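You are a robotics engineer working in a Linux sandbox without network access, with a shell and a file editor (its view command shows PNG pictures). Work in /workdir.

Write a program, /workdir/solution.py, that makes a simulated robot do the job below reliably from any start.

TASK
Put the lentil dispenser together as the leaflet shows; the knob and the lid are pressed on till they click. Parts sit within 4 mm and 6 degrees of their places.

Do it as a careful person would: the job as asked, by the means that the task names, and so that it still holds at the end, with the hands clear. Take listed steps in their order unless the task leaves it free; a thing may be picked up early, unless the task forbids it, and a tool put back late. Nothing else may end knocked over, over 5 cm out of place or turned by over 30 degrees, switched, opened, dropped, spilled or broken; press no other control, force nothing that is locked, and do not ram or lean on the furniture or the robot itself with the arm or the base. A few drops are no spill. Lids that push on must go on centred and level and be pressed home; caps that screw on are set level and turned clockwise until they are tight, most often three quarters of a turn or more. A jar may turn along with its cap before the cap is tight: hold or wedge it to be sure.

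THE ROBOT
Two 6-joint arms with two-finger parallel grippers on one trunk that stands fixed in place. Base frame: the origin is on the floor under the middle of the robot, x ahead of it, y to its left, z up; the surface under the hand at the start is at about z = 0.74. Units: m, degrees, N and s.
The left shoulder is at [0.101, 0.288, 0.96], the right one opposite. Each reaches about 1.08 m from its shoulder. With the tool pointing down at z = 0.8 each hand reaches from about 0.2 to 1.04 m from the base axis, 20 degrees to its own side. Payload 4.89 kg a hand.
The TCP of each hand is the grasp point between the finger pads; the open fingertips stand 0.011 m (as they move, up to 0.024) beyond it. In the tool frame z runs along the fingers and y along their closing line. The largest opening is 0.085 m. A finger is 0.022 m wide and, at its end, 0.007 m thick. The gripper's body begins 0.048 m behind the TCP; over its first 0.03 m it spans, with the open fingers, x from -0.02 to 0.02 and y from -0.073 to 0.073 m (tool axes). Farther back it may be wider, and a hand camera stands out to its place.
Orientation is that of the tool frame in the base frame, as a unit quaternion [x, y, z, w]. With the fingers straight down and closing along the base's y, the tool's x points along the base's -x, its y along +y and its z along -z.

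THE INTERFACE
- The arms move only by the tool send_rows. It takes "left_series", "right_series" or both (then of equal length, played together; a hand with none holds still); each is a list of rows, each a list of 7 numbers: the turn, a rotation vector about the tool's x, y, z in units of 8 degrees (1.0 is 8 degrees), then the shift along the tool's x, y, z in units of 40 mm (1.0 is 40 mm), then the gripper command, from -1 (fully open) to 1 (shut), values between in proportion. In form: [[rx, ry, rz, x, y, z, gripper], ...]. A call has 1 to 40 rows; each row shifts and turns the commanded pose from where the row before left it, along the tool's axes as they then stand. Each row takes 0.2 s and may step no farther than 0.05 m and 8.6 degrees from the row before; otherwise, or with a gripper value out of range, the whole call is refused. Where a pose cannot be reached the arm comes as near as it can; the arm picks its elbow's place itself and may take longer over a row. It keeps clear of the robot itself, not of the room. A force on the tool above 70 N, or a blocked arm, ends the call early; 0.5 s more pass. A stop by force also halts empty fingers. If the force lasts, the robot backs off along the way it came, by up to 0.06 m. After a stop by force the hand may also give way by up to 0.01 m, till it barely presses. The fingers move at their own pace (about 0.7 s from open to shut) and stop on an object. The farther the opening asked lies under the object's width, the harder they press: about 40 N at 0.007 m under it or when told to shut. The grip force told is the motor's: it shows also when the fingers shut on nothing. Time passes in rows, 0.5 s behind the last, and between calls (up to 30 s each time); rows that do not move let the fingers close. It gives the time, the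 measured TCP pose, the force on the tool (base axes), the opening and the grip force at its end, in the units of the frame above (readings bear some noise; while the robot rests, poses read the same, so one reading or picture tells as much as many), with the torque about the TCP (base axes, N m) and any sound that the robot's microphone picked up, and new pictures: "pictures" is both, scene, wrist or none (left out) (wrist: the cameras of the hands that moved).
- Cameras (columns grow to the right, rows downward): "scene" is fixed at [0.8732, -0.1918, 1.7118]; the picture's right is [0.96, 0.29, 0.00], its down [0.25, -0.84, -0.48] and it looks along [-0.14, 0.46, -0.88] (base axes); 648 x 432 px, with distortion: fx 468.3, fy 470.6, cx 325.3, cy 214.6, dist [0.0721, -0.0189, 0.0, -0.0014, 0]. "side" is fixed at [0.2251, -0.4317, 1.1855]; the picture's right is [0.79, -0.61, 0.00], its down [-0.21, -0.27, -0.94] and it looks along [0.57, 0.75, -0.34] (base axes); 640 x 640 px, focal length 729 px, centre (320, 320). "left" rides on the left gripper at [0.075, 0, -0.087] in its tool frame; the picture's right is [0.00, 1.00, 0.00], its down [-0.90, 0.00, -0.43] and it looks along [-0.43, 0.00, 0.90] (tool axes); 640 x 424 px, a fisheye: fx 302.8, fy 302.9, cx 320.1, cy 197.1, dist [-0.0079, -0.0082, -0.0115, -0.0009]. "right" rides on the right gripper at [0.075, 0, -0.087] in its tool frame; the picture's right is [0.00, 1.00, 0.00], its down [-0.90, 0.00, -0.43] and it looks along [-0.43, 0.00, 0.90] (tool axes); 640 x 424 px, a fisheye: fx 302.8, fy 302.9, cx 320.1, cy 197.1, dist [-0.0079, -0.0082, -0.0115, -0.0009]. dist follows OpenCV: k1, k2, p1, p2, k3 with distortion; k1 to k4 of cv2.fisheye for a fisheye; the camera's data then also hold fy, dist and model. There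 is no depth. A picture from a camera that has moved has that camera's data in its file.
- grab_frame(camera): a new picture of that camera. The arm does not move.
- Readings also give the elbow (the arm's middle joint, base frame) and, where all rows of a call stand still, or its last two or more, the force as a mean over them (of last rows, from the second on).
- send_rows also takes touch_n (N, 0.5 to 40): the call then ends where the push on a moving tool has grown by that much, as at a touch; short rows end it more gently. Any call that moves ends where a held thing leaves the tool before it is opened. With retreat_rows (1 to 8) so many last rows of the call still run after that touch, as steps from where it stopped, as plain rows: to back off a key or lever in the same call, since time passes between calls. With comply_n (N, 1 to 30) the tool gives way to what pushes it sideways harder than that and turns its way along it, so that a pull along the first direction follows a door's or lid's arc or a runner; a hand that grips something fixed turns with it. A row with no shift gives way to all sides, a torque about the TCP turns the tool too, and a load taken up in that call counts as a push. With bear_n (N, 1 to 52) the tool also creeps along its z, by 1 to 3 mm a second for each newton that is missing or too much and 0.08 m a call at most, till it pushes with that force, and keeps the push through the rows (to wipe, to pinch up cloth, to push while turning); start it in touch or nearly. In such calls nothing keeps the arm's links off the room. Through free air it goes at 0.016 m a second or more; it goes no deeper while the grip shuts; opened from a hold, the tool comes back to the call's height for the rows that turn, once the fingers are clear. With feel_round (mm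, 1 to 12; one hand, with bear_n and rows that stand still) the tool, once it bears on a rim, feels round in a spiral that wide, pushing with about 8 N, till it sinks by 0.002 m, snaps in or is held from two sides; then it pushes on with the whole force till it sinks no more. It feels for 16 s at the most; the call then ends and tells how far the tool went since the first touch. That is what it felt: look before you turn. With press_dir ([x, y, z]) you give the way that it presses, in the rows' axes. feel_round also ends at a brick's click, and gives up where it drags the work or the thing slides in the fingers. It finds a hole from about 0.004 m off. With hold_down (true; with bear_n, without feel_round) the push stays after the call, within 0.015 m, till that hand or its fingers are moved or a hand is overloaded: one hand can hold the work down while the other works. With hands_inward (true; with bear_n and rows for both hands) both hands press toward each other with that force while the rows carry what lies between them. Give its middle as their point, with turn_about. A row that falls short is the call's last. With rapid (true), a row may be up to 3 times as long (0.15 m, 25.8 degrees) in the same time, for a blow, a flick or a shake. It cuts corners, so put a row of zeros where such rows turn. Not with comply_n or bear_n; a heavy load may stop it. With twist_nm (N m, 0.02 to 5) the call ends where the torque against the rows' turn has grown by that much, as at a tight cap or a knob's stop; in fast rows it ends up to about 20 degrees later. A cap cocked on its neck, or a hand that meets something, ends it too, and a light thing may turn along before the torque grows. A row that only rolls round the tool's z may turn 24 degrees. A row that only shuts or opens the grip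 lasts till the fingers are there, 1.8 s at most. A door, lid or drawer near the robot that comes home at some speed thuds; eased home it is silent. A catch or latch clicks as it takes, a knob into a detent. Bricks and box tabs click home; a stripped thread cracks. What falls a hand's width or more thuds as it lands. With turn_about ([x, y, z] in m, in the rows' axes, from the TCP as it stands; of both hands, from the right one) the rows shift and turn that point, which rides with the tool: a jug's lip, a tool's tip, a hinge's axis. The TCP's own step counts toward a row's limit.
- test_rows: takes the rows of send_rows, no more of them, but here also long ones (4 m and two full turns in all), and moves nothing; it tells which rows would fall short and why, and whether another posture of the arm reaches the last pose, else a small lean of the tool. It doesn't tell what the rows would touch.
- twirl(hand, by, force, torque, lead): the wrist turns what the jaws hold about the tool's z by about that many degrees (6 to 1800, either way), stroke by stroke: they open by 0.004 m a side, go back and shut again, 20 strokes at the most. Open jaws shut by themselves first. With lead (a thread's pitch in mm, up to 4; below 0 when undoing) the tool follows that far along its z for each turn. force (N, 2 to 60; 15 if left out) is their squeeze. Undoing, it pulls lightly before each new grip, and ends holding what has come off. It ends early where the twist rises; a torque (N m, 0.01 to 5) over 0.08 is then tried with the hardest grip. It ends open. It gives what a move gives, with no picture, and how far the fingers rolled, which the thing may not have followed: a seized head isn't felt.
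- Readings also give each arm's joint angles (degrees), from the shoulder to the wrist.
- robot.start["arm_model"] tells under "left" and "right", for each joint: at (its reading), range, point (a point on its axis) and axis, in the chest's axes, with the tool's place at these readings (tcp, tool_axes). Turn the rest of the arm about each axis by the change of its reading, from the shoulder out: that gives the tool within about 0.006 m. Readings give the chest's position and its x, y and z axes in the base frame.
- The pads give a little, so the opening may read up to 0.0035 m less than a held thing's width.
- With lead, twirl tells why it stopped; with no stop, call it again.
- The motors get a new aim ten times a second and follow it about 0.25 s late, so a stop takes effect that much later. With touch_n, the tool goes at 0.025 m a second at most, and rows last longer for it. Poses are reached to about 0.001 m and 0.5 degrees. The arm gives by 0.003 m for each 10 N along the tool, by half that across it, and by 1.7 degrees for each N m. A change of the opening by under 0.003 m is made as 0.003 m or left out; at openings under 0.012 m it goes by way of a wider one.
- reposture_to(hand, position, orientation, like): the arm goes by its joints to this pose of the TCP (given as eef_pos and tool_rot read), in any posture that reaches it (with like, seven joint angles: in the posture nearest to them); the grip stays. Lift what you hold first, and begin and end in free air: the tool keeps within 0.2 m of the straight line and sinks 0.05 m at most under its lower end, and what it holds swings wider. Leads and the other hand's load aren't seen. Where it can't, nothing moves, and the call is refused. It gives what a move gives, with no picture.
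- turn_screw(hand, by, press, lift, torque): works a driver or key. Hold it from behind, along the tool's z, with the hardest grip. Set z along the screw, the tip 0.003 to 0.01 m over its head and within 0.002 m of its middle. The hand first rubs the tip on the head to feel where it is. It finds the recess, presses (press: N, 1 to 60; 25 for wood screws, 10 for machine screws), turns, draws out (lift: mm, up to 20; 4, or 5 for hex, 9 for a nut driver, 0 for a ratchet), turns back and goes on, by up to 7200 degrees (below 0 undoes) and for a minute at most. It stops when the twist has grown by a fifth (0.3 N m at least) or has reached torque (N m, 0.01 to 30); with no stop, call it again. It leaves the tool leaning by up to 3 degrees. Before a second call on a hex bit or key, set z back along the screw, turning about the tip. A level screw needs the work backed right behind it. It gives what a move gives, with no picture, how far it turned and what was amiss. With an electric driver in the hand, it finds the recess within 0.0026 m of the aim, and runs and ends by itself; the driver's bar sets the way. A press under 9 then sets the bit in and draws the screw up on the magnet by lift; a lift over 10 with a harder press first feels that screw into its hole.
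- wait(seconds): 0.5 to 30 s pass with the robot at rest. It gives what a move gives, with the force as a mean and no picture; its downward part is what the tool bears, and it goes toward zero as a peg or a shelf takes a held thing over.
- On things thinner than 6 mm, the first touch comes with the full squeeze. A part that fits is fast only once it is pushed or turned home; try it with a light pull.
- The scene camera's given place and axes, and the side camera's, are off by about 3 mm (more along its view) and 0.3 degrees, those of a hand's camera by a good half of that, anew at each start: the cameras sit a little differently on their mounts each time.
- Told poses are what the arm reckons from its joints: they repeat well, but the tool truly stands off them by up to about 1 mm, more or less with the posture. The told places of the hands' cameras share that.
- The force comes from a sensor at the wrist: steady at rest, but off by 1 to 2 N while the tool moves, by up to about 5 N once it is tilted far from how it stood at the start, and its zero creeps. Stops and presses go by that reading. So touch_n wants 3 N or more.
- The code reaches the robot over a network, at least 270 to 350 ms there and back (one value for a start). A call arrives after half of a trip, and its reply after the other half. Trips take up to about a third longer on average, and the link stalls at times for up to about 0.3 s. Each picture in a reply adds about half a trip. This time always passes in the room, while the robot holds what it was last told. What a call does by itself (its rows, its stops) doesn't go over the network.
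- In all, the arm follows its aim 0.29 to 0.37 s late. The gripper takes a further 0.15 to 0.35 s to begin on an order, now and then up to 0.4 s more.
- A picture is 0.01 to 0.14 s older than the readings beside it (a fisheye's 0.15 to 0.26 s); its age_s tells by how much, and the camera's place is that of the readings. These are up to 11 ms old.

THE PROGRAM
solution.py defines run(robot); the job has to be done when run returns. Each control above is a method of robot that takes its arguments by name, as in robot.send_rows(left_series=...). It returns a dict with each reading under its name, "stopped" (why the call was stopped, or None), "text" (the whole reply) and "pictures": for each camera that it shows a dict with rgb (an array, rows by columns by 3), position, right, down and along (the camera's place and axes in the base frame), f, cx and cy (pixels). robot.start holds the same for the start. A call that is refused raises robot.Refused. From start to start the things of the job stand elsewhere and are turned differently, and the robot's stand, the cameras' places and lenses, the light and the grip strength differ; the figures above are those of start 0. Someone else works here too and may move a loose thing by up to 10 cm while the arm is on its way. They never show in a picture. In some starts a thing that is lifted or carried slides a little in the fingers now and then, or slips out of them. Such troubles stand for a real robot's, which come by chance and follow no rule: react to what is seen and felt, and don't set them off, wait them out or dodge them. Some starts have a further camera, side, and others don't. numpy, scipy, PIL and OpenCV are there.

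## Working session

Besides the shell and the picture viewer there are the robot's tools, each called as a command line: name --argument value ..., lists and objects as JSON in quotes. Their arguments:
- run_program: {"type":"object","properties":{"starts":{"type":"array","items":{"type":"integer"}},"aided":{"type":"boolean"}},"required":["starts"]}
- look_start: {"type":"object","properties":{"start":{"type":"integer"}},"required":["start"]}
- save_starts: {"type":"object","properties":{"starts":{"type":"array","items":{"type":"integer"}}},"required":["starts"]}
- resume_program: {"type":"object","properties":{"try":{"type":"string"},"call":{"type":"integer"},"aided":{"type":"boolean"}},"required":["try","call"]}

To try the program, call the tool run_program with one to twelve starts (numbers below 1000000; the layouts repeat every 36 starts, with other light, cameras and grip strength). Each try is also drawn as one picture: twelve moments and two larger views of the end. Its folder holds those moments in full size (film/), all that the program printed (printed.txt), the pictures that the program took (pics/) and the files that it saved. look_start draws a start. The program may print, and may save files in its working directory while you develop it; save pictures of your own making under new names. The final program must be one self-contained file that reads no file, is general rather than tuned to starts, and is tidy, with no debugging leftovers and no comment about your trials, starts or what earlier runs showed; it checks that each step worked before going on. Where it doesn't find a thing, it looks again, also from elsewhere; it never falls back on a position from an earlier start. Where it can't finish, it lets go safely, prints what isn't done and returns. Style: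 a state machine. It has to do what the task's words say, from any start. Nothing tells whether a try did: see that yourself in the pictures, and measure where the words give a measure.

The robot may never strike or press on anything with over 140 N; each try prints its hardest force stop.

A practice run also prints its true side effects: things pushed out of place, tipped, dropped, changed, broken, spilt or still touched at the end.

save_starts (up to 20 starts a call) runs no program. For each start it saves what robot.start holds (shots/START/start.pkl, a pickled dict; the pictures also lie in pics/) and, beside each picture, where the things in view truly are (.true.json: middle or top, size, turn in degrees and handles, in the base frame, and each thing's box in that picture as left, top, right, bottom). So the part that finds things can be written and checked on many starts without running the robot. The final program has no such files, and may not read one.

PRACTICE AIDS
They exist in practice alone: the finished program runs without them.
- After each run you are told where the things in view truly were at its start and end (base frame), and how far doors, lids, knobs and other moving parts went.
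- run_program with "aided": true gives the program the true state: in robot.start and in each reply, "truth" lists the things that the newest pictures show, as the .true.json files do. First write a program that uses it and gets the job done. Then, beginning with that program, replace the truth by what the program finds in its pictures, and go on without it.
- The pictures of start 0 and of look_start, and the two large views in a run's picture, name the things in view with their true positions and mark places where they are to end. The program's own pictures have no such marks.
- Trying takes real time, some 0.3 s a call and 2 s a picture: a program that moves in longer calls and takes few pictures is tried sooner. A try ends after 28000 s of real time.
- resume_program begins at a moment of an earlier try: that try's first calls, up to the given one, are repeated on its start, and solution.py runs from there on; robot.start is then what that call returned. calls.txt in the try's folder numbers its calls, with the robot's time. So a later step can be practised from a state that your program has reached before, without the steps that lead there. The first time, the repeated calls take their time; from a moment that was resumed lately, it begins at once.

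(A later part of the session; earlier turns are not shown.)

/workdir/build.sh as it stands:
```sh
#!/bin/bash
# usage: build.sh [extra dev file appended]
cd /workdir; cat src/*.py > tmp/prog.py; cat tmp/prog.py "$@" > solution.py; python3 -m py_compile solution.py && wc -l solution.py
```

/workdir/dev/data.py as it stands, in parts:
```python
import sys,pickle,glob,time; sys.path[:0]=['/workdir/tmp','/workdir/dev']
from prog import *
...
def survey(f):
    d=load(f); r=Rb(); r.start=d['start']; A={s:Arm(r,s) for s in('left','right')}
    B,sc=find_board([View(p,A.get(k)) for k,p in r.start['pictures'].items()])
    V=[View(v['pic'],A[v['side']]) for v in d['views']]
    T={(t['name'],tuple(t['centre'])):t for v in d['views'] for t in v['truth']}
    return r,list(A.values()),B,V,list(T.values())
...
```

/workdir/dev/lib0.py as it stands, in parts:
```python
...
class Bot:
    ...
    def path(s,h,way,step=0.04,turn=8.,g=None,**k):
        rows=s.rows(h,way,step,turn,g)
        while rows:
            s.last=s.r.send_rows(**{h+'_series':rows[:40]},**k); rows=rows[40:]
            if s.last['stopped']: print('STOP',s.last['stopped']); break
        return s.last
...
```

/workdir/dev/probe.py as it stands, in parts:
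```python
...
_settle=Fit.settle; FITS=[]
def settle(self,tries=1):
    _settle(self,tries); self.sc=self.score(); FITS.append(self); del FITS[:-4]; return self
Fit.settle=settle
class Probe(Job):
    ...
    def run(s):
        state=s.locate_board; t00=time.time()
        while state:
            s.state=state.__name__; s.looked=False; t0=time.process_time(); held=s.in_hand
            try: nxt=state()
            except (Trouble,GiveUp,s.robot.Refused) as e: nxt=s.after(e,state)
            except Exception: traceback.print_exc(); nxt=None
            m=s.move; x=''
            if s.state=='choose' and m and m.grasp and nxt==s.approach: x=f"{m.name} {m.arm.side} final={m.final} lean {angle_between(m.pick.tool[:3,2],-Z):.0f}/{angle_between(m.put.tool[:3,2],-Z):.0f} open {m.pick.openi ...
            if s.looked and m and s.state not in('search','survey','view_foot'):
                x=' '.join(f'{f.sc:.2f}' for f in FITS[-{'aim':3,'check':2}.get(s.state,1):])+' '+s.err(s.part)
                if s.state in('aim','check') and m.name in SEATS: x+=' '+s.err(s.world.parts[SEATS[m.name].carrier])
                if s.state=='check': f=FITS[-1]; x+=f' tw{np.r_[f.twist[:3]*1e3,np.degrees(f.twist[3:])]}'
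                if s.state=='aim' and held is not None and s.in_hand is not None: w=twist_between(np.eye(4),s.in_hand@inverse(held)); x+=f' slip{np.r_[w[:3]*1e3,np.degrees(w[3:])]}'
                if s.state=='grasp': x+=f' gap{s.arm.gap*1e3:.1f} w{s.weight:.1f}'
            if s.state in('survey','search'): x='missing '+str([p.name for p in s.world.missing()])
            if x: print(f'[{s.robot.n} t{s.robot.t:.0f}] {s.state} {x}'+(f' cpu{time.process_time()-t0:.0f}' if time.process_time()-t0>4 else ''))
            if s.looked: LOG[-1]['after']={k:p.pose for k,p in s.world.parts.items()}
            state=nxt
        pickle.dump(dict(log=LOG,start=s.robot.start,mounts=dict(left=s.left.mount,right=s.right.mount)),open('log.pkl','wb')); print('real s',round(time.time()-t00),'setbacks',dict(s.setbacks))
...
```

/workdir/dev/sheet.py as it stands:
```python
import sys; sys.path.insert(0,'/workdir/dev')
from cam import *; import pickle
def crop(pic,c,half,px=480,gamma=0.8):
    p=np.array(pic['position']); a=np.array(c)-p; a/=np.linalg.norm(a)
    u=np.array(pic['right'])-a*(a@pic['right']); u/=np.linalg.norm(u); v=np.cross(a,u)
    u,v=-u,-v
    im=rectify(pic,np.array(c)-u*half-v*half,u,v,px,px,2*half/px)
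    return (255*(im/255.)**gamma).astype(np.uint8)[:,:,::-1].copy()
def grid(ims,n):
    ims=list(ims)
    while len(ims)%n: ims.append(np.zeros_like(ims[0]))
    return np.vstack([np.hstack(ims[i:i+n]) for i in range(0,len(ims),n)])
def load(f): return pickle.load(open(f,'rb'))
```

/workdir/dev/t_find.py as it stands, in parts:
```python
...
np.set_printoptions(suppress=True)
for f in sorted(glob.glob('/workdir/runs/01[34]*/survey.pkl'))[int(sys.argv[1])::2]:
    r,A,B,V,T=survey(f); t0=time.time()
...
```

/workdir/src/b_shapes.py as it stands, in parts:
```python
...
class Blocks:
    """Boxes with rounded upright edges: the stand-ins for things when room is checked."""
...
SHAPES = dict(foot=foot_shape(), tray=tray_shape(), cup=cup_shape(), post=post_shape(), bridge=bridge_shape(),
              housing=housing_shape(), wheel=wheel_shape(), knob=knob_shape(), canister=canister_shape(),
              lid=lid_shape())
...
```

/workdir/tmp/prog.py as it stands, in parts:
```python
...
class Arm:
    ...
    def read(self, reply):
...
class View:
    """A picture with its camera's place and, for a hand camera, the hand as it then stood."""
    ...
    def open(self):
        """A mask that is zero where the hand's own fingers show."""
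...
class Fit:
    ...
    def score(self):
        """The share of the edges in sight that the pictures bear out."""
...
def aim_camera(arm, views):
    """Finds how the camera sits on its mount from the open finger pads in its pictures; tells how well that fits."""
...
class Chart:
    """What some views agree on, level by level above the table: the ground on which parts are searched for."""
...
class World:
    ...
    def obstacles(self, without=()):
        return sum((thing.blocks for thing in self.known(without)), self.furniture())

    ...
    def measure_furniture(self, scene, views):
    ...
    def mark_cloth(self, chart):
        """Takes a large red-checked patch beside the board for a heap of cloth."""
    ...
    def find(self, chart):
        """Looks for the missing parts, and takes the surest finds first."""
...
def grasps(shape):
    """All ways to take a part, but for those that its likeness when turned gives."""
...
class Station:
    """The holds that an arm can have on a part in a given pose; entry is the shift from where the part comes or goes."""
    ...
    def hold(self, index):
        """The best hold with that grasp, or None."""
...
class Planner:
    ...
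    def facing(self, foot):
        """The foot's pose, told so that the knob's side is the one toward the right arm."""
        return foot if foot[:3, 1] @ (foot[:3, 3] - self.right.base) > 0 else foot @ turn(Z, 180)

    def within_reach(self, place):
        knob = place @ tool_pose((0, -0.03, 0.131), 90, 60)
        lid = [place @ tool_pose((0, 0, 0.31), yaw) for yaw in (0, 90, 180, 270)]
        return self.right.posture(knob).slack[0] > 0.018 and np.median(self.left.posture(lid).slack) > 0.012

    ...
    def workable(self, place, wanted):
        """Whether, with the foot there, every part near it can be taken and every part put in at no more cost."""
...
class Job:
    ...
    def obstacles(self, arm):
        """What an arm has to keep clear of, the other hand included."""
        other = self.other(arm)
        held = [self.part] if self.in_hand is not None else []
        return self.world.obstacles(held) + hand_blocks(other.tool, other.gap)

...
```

```bash
cd /workdir && python3 - <<'E'
s=open('dev/probe.py').read()
s=s.replace("_settle(self,tries); FITS.append(self); del FITS[:-4]; return self","_settle(self,tries); self.sc=self.score(); FITS.append(self); del FITS[:-4]; return self").replace("f'{f.score():.2f}'","f'{f.sc:.2f}'")
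open('dev/probe.py','w').write(s)
E
cat > dev/worlds.py <<'E'
"""caches World objects' poses found from the saved surveys"""
import sys; sys.path[:0]=['/workdir/dev']
from data import *
import os
def seen_world(f):
    r,A,B,V,T=survey(f); c=f.replace('survey.pkl','world.pkl')
    W=World(B)
    if not os.path.exists(c):
        for a in A: aim_camera(a,[v for v in V if v.arm is a][:3])
        W.measure_furniture(View(r.start['pictures']['scene']),V[3:]); ch=Chart(V,W.board.pose); W.mark_cloth(ch); W.find(ch)
        pickle.dump((W.board.pose,W.leaflet.pose,W.leaflet_doubt,W.cloths.frames,W.cloths.sizes,{k:p.pose for k,p in W.parts.items()}),open(c,'wb'))
    W.board.pose,W.leaflet.pose,W.leaflet_doubt,a,b,P=load(c); W.cloths=Blocks(a,b)
    for k in P: W.parts[k].pose=P[k]
    return W,*A
E
cat > tmp/t6.py <<'E'
import sys; sys.path[:0]=['/workdir/dev']
from worlds import *
np.set_printoptions(suppress=True,precision=3)
W,L,R=seen_world('runs/014_start60/survey.pkl'); P=Planner(W,L,R)
w=W.parts['wheel']; print(w.pose); 
st=Station(L,w,W.obstacles([w])); b=st.costs.min(1); print(len(b),np.sort(b)[:8],[st.hold(i) and st.hold(i).cost for i in np.argsort(b)[:8]])
foot=W.parts['foot']; print(foot.pose)
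t=time.time(); print(P.workable(P.facing(foot.pose),4),P.within_reach(P.facing(foot.pose)),time.time()-t)
ob=W.obstacles([foot]); st=Station(L,foot,ob); b=st.costs.min(1); print(len(b),np.sort(b)[:8],[st.hold(i) and st.hold(i).cost for i in np.argsort(b)[:8]])
for n in SHAPES: print(n,len(grasps(SHAPES[n])),end=' ')
E
./build.sh dev/probe.py; python3 tmp/t6.py
```

```text
1995 solution.py
[[-0.002  0.    -1.     0.712]
 [-1.     0.     0.002  0.185]
 [ 0.     1.     0.     0.774]
 [ 0.     0.     0.     1.   ]]
48 [0.087 0.087 0.087 0.087 0.087 0.087 0.186 0.186] [np.float64(0.08697100296067456), np.float64(0.08697100296067456), np.float64(0.08697100296067464), np.float64(0.08697100296067464), np.float64(0.08697100296067632), np.float64(0.08697100296067654), np.float64(0.1862587595495868), np.float64(0.18625875954958693)]
[[-0.551 -0.834  0.     0.699]
 [ 0.834 -0.551  0.     0.319]
 [-0.     0.     1.     0.755]
 [ 0.     0.     0.     1.   ]]
False True 1.1359338760375977
2 [0.001 0.003] [np.float64(0.0008658438410012938), np.float64(0.002891971828472409)]
foot 2 tray 96 cup 144 post 142 bridge 234 housing 272 wheel 48 knob 192 canister 78 lid 112 
```

View /workdir/runs/015_start9/pics/000_scene.png

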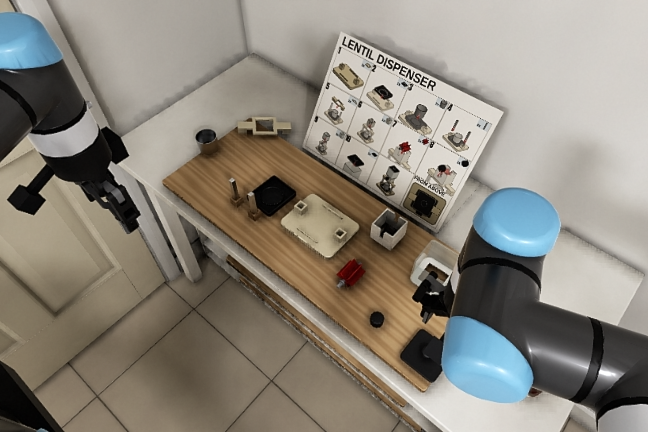

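```bash
cd /workdir; wc -l src/*.py dev/*.py; cat build.sh
```

```text
   102 src/a_base.py
   371 src/b_shapes.py
   168 src/c_arm.py
   370 src/d_vision.py
   182 src/e_world.py
   311 src/f_plan.py
   432 src/g_job.py
    26 dev/bundle.py
   101 dev/caldims.py
   109 dev/caldims2.py
    32 dev/cam.py
    41 dev/data.py
    17 dev/e1.py
    28 dev/e2.py
    48 dev/e3.py
    38 dev/e4.py
    37 dev/e5.py
    15 dev/e6.py
    18 dev/e7.py
    16 dev/e8.py
    30 dev/g1.py
    13 dev/kin0.py
    45 dev/lib0.py
    59 dev/probe.py
   116 dev/shapes_param.py
    13 dev/sheet.py
    15 dev/t_find.py
    39 dev/t_plan.py
    14 dev/worlds.py
  2806 total
#!/bin/bash
# usage: build.sh [extra dev file appended]
cd /workdir; cat src/*.py > tmp/prog.py; cat tmp/prog.py "$@" > solution.py; python3 -m py_compile solution.py && wc -l solution.py
```

```bash
cd /workdir; cat src/a_base.py src/b_shapes.py
```

```text
"""Assembles the lentil dispenser in the order of its leaflet.

The parts are found by matching their 3-D shapes to the hand cameras' pictures.
Grasps and paths are planned against those shapes, and a state machine takes
each part through look, grasp, carry, seat and check.
"""
import re
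from collections import Counter
from copy import copy
from dataclasses import dataclass, field
from functools import cached_property, lru_cache
from itertools import product, starmap

import cv2
import numpy as np
from scipy.spatial.transform import Rotation
from scipy.stats import qmc

MM = 0.001
X, Y, Z = np.eye(3)


# ---------------------------------------------------------------- geometry

def dot(a, b):
    return np.einsum('...i,...i->...', a, b)


def norm(v):
    return np.sqrt(dot(v, v))


def unit(v):
    return v / np.maximum(norm(v), 1e-12)[..., None]


def pose(position=(0, 0, 0), rotation=np.eye(3)):
    T = np.eye(4)
    T[:3, :3], T[:3, 3] = rotation, position
    return T


def shift(x=0.0, y=0.0, z=0.0):
    return pose((x, y, z))


def turn(axis, degrees):
    return pose(rotation=Rotation.from_rotvec(np.radians(degrees) * unit(np.asarray(axis, float))).as_matrix())


def inverse(T):
    return pose(-T[:3, :3].T @ T[:3, 3], T[:3, :3].T)


def apply(T, points):
    return np.asarray(points) @ T[:3, :3].T + T[:3, 3]


def moved(T, step):
    """T shifted by a step given in the base frame."""
    return pose(T[:3, 3] + step, T[:3, :3])


def twisted(T, twist):
    """T shifted and turned along its own axes; twist is (x, y, z, rx, ry, rz) in m and rad."""
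    return T @ pose(twist[:3], Rotation.from_rotvec(twist[3:]).as_matrix())


def twist_between(A, B):
    D = inverse(A) @ B
    return np.r_[D[:3, 3], Rotation.from_matrix(D[:3, :3]).as_rotvec()]


def distance(A, B):
    return float(norm(A[:3, 3] - B[:3, 3]))


def angle(A, B):
    return float(np.degrees(norm(twist_between(A, B)[3:])))


def angle_between(a, b):
    return float(np.degrees(np.arccos(np.clip(unit(a) @ unit(b), -1, 1))))


def heading(v):
    return float(np.degrees(np.arctan2(v[1], v[0])))


def align(a, b):
    """The least turn that takes direction a to direction b."""
    axis = np.cross(a, b)
    return turn(axis if norm(axis) > 1e-9 else np.cross(a, [0.6, 0.64, 0.48]), angle_between(a, b))


def spread(x, y, z, rx, ry, rz):
    """Standard deviations of a pose, from mm and degrees."""
    return np.r_[np.array([x, y, z]) * MM, np.radians([rx, ry, rz])]


def wrapped(degrees):
    return (degrees + 180) % 360 - 180


# ------------------------------------------------- shapes (sizes are in mm)

def rect(width, depth, z, radius=0.0, x=0.0, y=0.0):
    """A ring of points round a rectangle, counter-clockwise, its corners rounded if asked."""
    points = []
    for k, (sx, sy) in enumerate(((1, 1), (-1, 1), (-1, -1), (1, -1))):
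        for a in np.radians(90 * k + np.linspace(0, 90, 5)) if radius else [0.0]:
            points.append((x + sx * (width / 2 - radius) + radius * np.cos(a),
                           y + sy * (depth / 2 - radius) + radius * np.sin(a), z))
    return np.array(points)


def squares(*levels, x=0.0):
    return [rect(width, width, z, x=x) for width, z in levels]


def circles(*levels, count=32):
    a = np.arange(count) * 2 * np.pi / count
    return [np.c_[r * np.cos(a), r * np.sin(a), np.full(count, z)] for r, z in levels]


def doubled(half):
    """A ring from one half of it."""
    return np.vstack([half, np.multiply(half, (-1, -1, 1))])


def solid(*rings):
    """The skin through these rings, closed at both ends."""
    first, last = (np.tile(ring.mean(0), (len(ring), 1)) for ring in (rings[0], rings[-1]))
    return [first, *rings, last]


def tube(*rings):
    return [*rings, rings[0]]


class Mesh:
    """Faces and edges of skins, each a list of rings that runs up the outside and down the inside."""

    def __init__(self, skins, clear=()):
        quads, edges, beside = [], [], []
        for index, skin in enumerate([*skins, *clear]):
            a = np.array(skin) * MM
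            b = np.roll(a, -1, axis=1)
            quad = np.stack([a[:-1], b[:-1], b[1:], a[1:]], axis=2)
            normal = unit(np.cross(quad[:, :, 2] - quad[:, :, 0], quad[:, :, 3] - quad[:, :, 1]) * 1e6)
            for i in range(0 if np.allclose(a[0], a[-1]) else 1, len(a) - 1):
                edges.append(np.stack([a[i], b[i]], axis=1))
                beside.append(np.stack([normal[i - 1], normal[i]], axis=1))
            edges.append(np.stack([a[:-1], a[1:]], axis=2).reshape(-1, 2, 3))
            beside.append(np.stack([np.roll(normal, 1, axis=1), normal], axis=2).reshape(-1, 2, 3))
            if index < len(skins):
                quads.append(quad.reshape(-1, 4, 3))
        quads, edges, beside = np.vstack(quads), np.vstack(edges), np.vstack(beside)
        triangles = np.vstack([quads[:, [0, 1, 2]], quads[:, [0, 2, 3]]])
        area = norm(np.cross(triangles[:, 1] - triangles[:, 0], triangles[:, 2] - triangles[:, 0]))
        self.triangles = triangles[area > 1e-10]
        real = (norm(edges[:, 1] - edges[:, 0]) > 0.8 * MM) & (norm(beside).min(1) > 0.5)
        self.edges, self.beside = edges[real], beside[real]
        self.crease = dot(self.beside[:, 0], self.beside[:, 1]) < 0.88
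        self.corners = np.unique(self.edges.reshape(-1, 3), axis=0)
        self.centre = (self.corners.min(0) + self.corners.max(0)) / 2
        self.radius = norm(self.corners - self.centre).max()

    def depth(self, eye, points):
        """For the ray from the eye to each point, the share of it that lies before the first face."""
        a, b, c = np.moveaxis(self.triangles - eye, 1, 0)
        duals = np.stack([np.cross(b, c), np.cross(c, a), np.cross(a, b)])
        volume = dot(a, duals[0])
        facing = volume < -1e-13
        duals = (duals[:, facing] / volume[facing, None]).astype(np.float32)
        u, v, w = (points - eye).astype(np.float32) @ duals.transpose(0, 2, 1)
        return 1 / np.where((u >= 0) & (v >= 0) & (w >= 0), u + v + w, 0).max(1, initial=1e-9)

    def hides(self, eye, points):
        return (1 - self.depth(eye, points)) * norm(points - eye) > 0.4 * MM

    def contour(self, eye, step):
        """Points, a step apart, and directions of the edges that show from the eye."""
        facing = dot(self.beside, (eye - self.edges[:, 0])[:, None]) > 0
        edges = self.edges[(facing[:, 0] != facing[:, 1]) | (self.crease & facing[:, 0])]
        along = edges[:, 1] - edges[:, 0]
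        ends = np.cumsum(norm(along))
        marks = np.arange(step / 2, ends[-1], step)
        k = np.searchsorted(ends, marks)
        directions = unit(along[k])
        points = edges[k, 1] - directions * (ends[k] - marks)[:, None]
        shown = ~self.hides(eye, points)
        return points[shown], directions[shown]


class Blocks:
    """Boxes with rounded upright edges: the stand-ins for things when room is checked."""

    def __init__(self, frames, sizes):
        self.frames, self.sizes = np.reshape(frames, (-1, 4, 4)), np.reshape(sizes, (-1, 4))

    def __add__(self, other):
        return Blocks(np.vstack([self.frames, other.frames]), np.vstack([self.sizes, other.sizes]))

    def at(self, T):
        return Blocks(T @ self.frames, self.sizes)

    def grown(self, by):
        return Blocks(self.frames, self.sizes + by)

    def gaps(self, points, which=slice(None)):
        """The distance from each block to each point, below zero inside."""
        frames, sizes = self.frames[which], self.sizes[which, None]
        q = np.abs((points - frames[:, None, :3, 3]) @ frames[:, :3, :3]) - sizes[..., :3]
        rounding = sizes[..., 3]
        return outside(outside(q[..., 0] + rounding, q[..., 1] + rounding) - rounding, q[..., 2])

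    def room(self, points, enough=0.03):
        """The least distance to any of the points, up to what is enough."""
        low, high = points.min(0), points.max(0)
        near = self.gaps((low + high)[None] / 2)[:, 0] < norm(high - low) / 2 + enough
        return float(self.gaps(points, near).min(initial=enough))

    def surface(self, step):
        """Points all over the blocks, about a step apart."""
        clouds = []
        for frame, size in zip(self.frames, self.sizes):
            half, rounding = size[:3], size[3]
            grid = np.stack(np.meshgrid(*(np.linspace(-h, h, int(2 * h / step) + 2) for h in half)), -1)
            points = grid[(np.abs(grid) > half - 1e-9).any(-1)]
            core = np.clip(points[:, :2], rounding - half[:2], half[:2] - rounding)
            rim = points[:, :2] - core
            points[:, :2] = core + unit(rim) * np.minimum(norm(rim), rounding)[:, None]
            clouds.append(apply(frame, points))
        return np.vstack(clouds)

    def mesh(self):
        return Mesh([solid(*(apply(frame, rect(2 * x, 2 * y, z)) / MM for z in (-h, h)))
                     for frame, (x, y, h, _) in zip(self.frames, self.sizes)])


def outside(a, b):
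    return np.hypot(np.maximum(a, 0), np.maximum(b, 0)) + np.minimum(np.maximum(a, b), 0)


def block(width, depth, low, high, radius=0.0, x=0.0, y=0.0):
    return Blocks(shift(x * MM, y * MM, (low + high) / 2 * MM),
                  np.array([width / 2, depth / 2, (high - low) / 2, radius]) * MM)


def drum(radius, low, high):
    return block(2 * radius, 2 * radius, low, high, radius)


def pair(blocks):
    return blocks + blocks.at(turn(Z, 180))


def spins(count):
    return np.array([turn(Z, 360 * k / count) for k in range(count)])


@dataclass
class Pinch:
    """A way to hold a part: the point between the pads, their line, and how far the tips reach past it."""
    point: tuple
    line: np.ndarray
    width: float
    depths: tuple
    cost: float = 0.0


@dataclass(eq=False)
class Shape:
    mesh: Mesh
    blocks: Blocks
    tone: str
    ups: tuple = (Z,)           # the directions in the part that can point up when it rests
    turns: np.ndarray = field(default_factory=lambda: spins(1))     # the motions that leave it looking the same
    pinches: tuple = ()
    doubles: tuple = ()         # the motions that leave it looking nearly the same

    @cached_property
    def points(self):
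        return self.blocks.surface(8 * MM)

    def resting(self, up):
        """Its pose on the plane z = 0 with this direction up, its middle over the origin."""
        T = align(up, Z)
        x, y, _ = apply(T, self.mesh.centre)
        return shift(-x, -y, -apply(T, self.mesh.corners)[:, 2].min()) @ T


def foot_shape():
    skins = [solid(rect(152, 116, 0, 14), rect(152, 116, 13.5, 14))]
    for side in (1, -1):
        skins.append(solid(*squares((22, 13.5), (22, 32), (14.6, 32), (10.8, 29.3), (10.8, 14), x=58 * side)))
        skins.append(solid(rect(60, 2.5, 13.5, y=43.7 * side), rect(60, 2.5, 17.5, y=43.7 * side)))
    blocks = block(152, 116, 0, 14, 14) + pair(block(22, 22, 14, 32, x=58) + block(60, 2.5, 14, 17.5, y=43.7))
    return Shape(Mesh(skins), blocks, 'pale', (Z,), spins(2), (Pinch((58, 0, 26), X, 22, (10,)),))


def tray_shape():
    dish = solid(rect(91, 78.6, 0, 6), rect(92, 80, 13, 6), rect(86, 74, 13, 3), rect(85, 73, 2.6, 3))
    ring = tube(*circles((28.5, 2.6), (28.5, 6.6), (27.8, 6.6), (26, 2.6)))
    return Shape(Mesh([dish, ring]), block(92, 80, 0, 13, 6), 'dark', (Z, -Z), spins(2),
                 (Pinch((0, 0, 9), Y, 80, (3.5, 0)),))


def cup_shape():
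    mesh = Mesh([solid(*circles((23.4, 0), (27, 42), (25, 42), (21.6, 2)))])
    return Shape(mesh, drum(25.2, 0, 21) + drum(27, 21, 42), 'steel', (Z, -Z, X - 0.086 * Z), spins(24),
                 (Pinch((0, 0, 36), Y, 54, (12, 6)), Pinch((0, 0, 24), Y, 52, (10,), 2.0)))


def post_shape():
    mesh = Mesh([solid(*squares((7.6, 0), (10, 1.2), (10, 82.8), (7.6, 84)))])
    turns = np.vstack([spins(4), spins(4) @ shift(z=84 * MM) @ turn(X, 180)])
    return Shape(mesh, block(10, 10, 0, 84), 'steel', (Z, X), turns,
                 (Pinch((0, 0, 68), Y, 10, (12,)), Pinch((0, 0, 58), Y, 10, (3, -1.5), 1.0)))


def bridge_shape():
    def outline(z):
        return doubled([(x, y, z) for x, y in ((31.6, -31.6), (31.6, -12.6), (70, -12.6),
                                               (70, 12.6), (31.6, 12.6), (31.6, 31.6))])

    def window(width, z):
        return doubled([(width / 2, y, z) for y in (-width / 2, -12, -11, 11, 12, width / 2)])

    skins = [tube(outline(14), outline(20), window(48, 20), window(45.2, 18.5), window(45.2, 14))]
    for side in (1, -1):
        skins.append(solid(*squares((10.8, 13.9), (10.8, 2.7), (14.6, 0), (22, 0), (22, 14), x=58 * side)))
    blocks = block(63.3, 63.3, 14, 20) + block(140, 25.2, 14, 20) + pair(block(22, 22, 0, 14, x=58))
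    return Shape(Mesh(skins), blocks, 'pale', (Z, -Z, Y + 0.9 * Z), spins(2),
                 (Pinch((0, 0, 17), Y, 63.3, (8, 4)), Pinch((0, 30, 17), X, 63.3, (7, 3, 0), 1.5),
                  Pinch((50, 0, 17), Y, 25.2, (8, 4), 1.5)))


def housing_shape():
    def wall(width, z=None):
        slotted = ((-width / 2, 62), (-7.35, 62), (-4.42, 57), (-4.4, 34.8),
                   (4.4, 34.8), (4.42, 57), (7.35, 62), (width / 2, 62))
        return doubled([(x, -width / 2, top if z is None else z) for x, top in slotted])

    mesh = Mesh([tube(wall(40, 0), wall(44.6, 2.5), wall(44.6, 12), wall(56, 12), wall(56),
                      wall(50), wall(50, 14), wall(38, 14), wall(38, 0))])
    return Shape(mesh, block(44.6, 44.6, 0, 12) + block(56, 56, 12, 62), 'steel', (Z, -Z, X, Y), spins(2),
                 (Pinch((0, 0, 48), X, 56, (12,)), Pinch((0, 0, 48), Y, 56, (12,), 0.3),
                  Pinch((0, 0, 34), X, 56, (4, -8), 1.0), Pinch((0, 0, 34), Y, 56, (4, -8), 1.3)), doubles=(turn(Z, 90),))


def wheel_shape():
    def star(z):
        paddle = np.array([(6.7, -1.15, z), (20.8, -1.15, z), (20.8, 1.15, z), (6.7, 1.15, z)])
        return np.vstack([apply(T, paddle) for T in spins(6)])

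    axle = circles((3, -38), (4, -37), (4, 23), (7.3, 23), (7.3, 25.8), (4, 25.8), (4, 37), (3, 38), count=16)
    return Shape(Mesh([solid(star(-29.1), star(16.6)), solid(*axle)]), drum(19, -29, 17) + drum(4, -38, 38),
                 'red', (Y,), spins(6), (Pinch((0, 0, 0), Z, 76, (9,)),),
                 doubles=(shift(z=-12.5 * MM) @ turn(X, 180),))


def knob_shape():
    mesh = Mesh([solid(*circles((4.2, 14), (4.2, 2), (5.5, 0), (13.4, 0), (13.4, 19.2), (12.6, 20), count=24))])
    return Shape(mesh, drum(14, 0, 20), 'dark', (Z, -Z, X), spins(24),
                 (Pinch((0, 0, 15), Y, 27.5, (5, 2)), Pinch((0, 0, 5), Y, 27.5, (5, 2), 1.0)))


def canister_shape():
    base = tube(rect(67.5, 67.5, 0, 6), rect(67.5, 67.5, 8, 6), rect(76.6, 76.6, 8, 13), rect(76.6, 76.6, 10.4, 13),
                *(rect(width, width, z, 0.01) for width, z in ((47.4, 10.4), (47.4, 8), (57, 8), (61, 0))))
    walls = [rect(76, 76, 10.4, 12.5), rect(76, 76, 76, 12.5), rect(72, 72, 76, 10.5), rect(72, 72, 10.4, 10.5)]
    return Shape(Mesh([base], [walls]), block(67.5, 67.5, 0, 8, 6) + block(76, 76, 8, 76, 12), 'clear',
                 (Z, -Z, X), spins(4), (Pinch((0, 0, 62), Y, 76, (10,)), Pinch((0, 0, 40), Y, 76, (-12,), 1.0)))


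def lid_shape():
    plate = solid(rect(67, 67, 0, 6), rect(71, 71, 2, 7), rect(71, 71, 6, 7), rect(77, 77, 6, 9), rect(77, 77, 9, 9))
    handle = solid(*circles((12, 9), (12, 26), (11, 27), count=24))
    return Shape(Mesh([plate, handle]), block(71, 71, 0, 6, 7) + block(77, 77, 6, 9, 9) + drum(12, 9, 27), 'dark',
                 (Z, -Z), spins(4), tuple(Pinch((0, 0, 21), T[:3, 1], 24, (8, 4)) for T in spins(16)[:4]))


def board_shape():
    skins, blocks = [solid(rect(300, 770, -16, 7), rect(300, 770, 0, 7))], block(300, 770, -16, 0)
    for place in HOLDERS:
        x, y, _ = place[:3, 3] / MM
        levels = (21.6, 0), (21.6, 20.6), (14.4, 20.6), (10.8, 18), (10.8, 1)
        skins.append(solid(*(rect(width, width, z, x=x, y=y) for width, z in levels)))
        blocks += block(22, 22, 0, 21, x=x, y=y)
    return Shape(Mesh(skins), blocks, 'wood')


def leaflet_shape():
    """The sheet on its easel, from the middle of its lower edge."""
    sheet = [apply(SHEET_LEAN, ring) for ring in solid(rect(2, 420, 0, x=1), rect(2, 420, 302, x=1))]
    return Shape(Mesh([sheet]), block(30, 420, 0, 305, x=13).at(SHEET_LEAN) + block(170, 420, 0, 20, x=85), 'pale')


def pads_shape():
    """The finger pads of the open gripper, in the tool frame: rubber on a grey backing."""
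    def outline(y):
        return apply(turn(X, 90), np.vstack([rect(21, 37, y, 4.1, y=-7.7)[:10], rect(21, 37, y, y=-7.5)[2:]]))

    layers = [solid(outline(inner), outline(outer)) for inner, outer in ((42.8, 44.2), (44.21, 49.8))]
    return Shape(Mesh([[apply(T, ring) for ring in layer] for T in spins(2) for layer in layers]), None, 'steel')


SHEET_LEAN = turn(Y, 28.5)
HOLDERS = [shift(-75 * MM, y * MM) for y in (135, 195)]     # where the board has sockets for the loose posts
BOARD, LEAFLET, PADS = board_shape(), leaflet_shape(), pads_shape()
SHAPES = dict(foot=foot_shape(), tray=tray_shape(), cup=cup_shape(), post=post_shape(), bridge=bridge_shape(),
              housing=housing_shape(), wheel=wheel_shape(), knob=knob_shape(), canister=canister_shape(),
              lid=lid_shape())



@dataclass
class Seat:
    """Where a part belongs: on which part, how it lies there, and the way that it goes in."""
    carrier: str
    place: np.ndarray           # its pose in the carrier's frame
    travel: float               # how far it sinks in, in mm
    way: tuple = (0, 0, -1)     # in the carrier's frame
    clicks: bool = False


SEATS = {       # in the leaflet's order; the knob's side is -y
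    'tray': Seat('foot', shift(z=14 * MM), 18),
    'cup': Seat('tray', shift(z=2.6 * MM), 11),
    'first post': Seat('foot', shift(-58 * MM, 0, 14 * MM), 18),
    'second post': Seat('foot', shift(58 * MM, 0, 14 * MM), 18),
    'bridge': Seat('foot', shift(z=84 * MM), 14),
    'housing': Seat('bridge', shift(z=8 * MM), 12),
    'wheel': Seat('housing', shift(0, -6.2 * MM, 39 * MM) @ turn(X, 90), 44),
    'knob': Seat('housing', shift(0, -30.5 * MM, 39 * MM) @ turn(X, 90), 14, (0, 1, 0), clicks=True),
    'canister': Seat('housing', shift(z=54 * MM), 8),
    'lid': Seat('canister', shift(z=70 * MM), 6, clicks=True),
}

OPEN = 85 * MM


def finger_swing(gap):
    """The angle of the parallel links that carry a finger."""
    return np.degrees(np.arcsin((gap / MM / 2 - 5) / 57.15))


def tip_reach(gap):
    """How far the fingertips stand beyond the TCP: they swing forward as they close."""
    return (57.15 * np.cos(np.radians(finger_swing(gap))) - 32.1) * MM


@lru_cache(maxsize=None)
def gripper(gap_mm):
    """The gripper at this opening, in the tool frame: its blocks, points all over it, and its mesh."""
    h, e, swing = gap_mm / 2, tip_reach(gap_mm * MM) / MM, turn(X, -finger_swing(gap_mm * MM))
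    pads = pair(block(22, 38, h, h + 7.5, 4, y=e - 19).at(turn(X, 90)))
    links = pair(block(16, 13, e - 50, e - 18, y=h + 8.5) + block(26, 28, e - 60, e - 42, y=h + 17)
                 + block(39, 13, -6, 63).at(shift(0, 12.7 * MM, -79 * MM) @ swing)
                 + block(28, 13, -12, 63).at(shift(0, 30.6 * MM, -86 * MM) @ swing))
    palm = block(40, 76, -95, -55) + drum(38, -142, -65)
    drive = pair(block(28, 36, -100, -70, y=55))
    camera = block(46, 44, -124, -76, x=81) + block(30, 30, -142, -110, x=50) + block(30, 30, -155, -125, x=-50)
    wrist = drum(45, -300, -142)
    points = np.vstack([pads.surface(4 * MM), links.surface(8 * MM), (palm + drive + camera).surface(12 * MM),
                        wrist.surface(25 * MM)])
    return pads + links + palm + drive + camera + wrist, points, (pads + links + palm + drive).mesh()


def gripper_at(gap):
    return gripper(int(round(gap / MM)))
```

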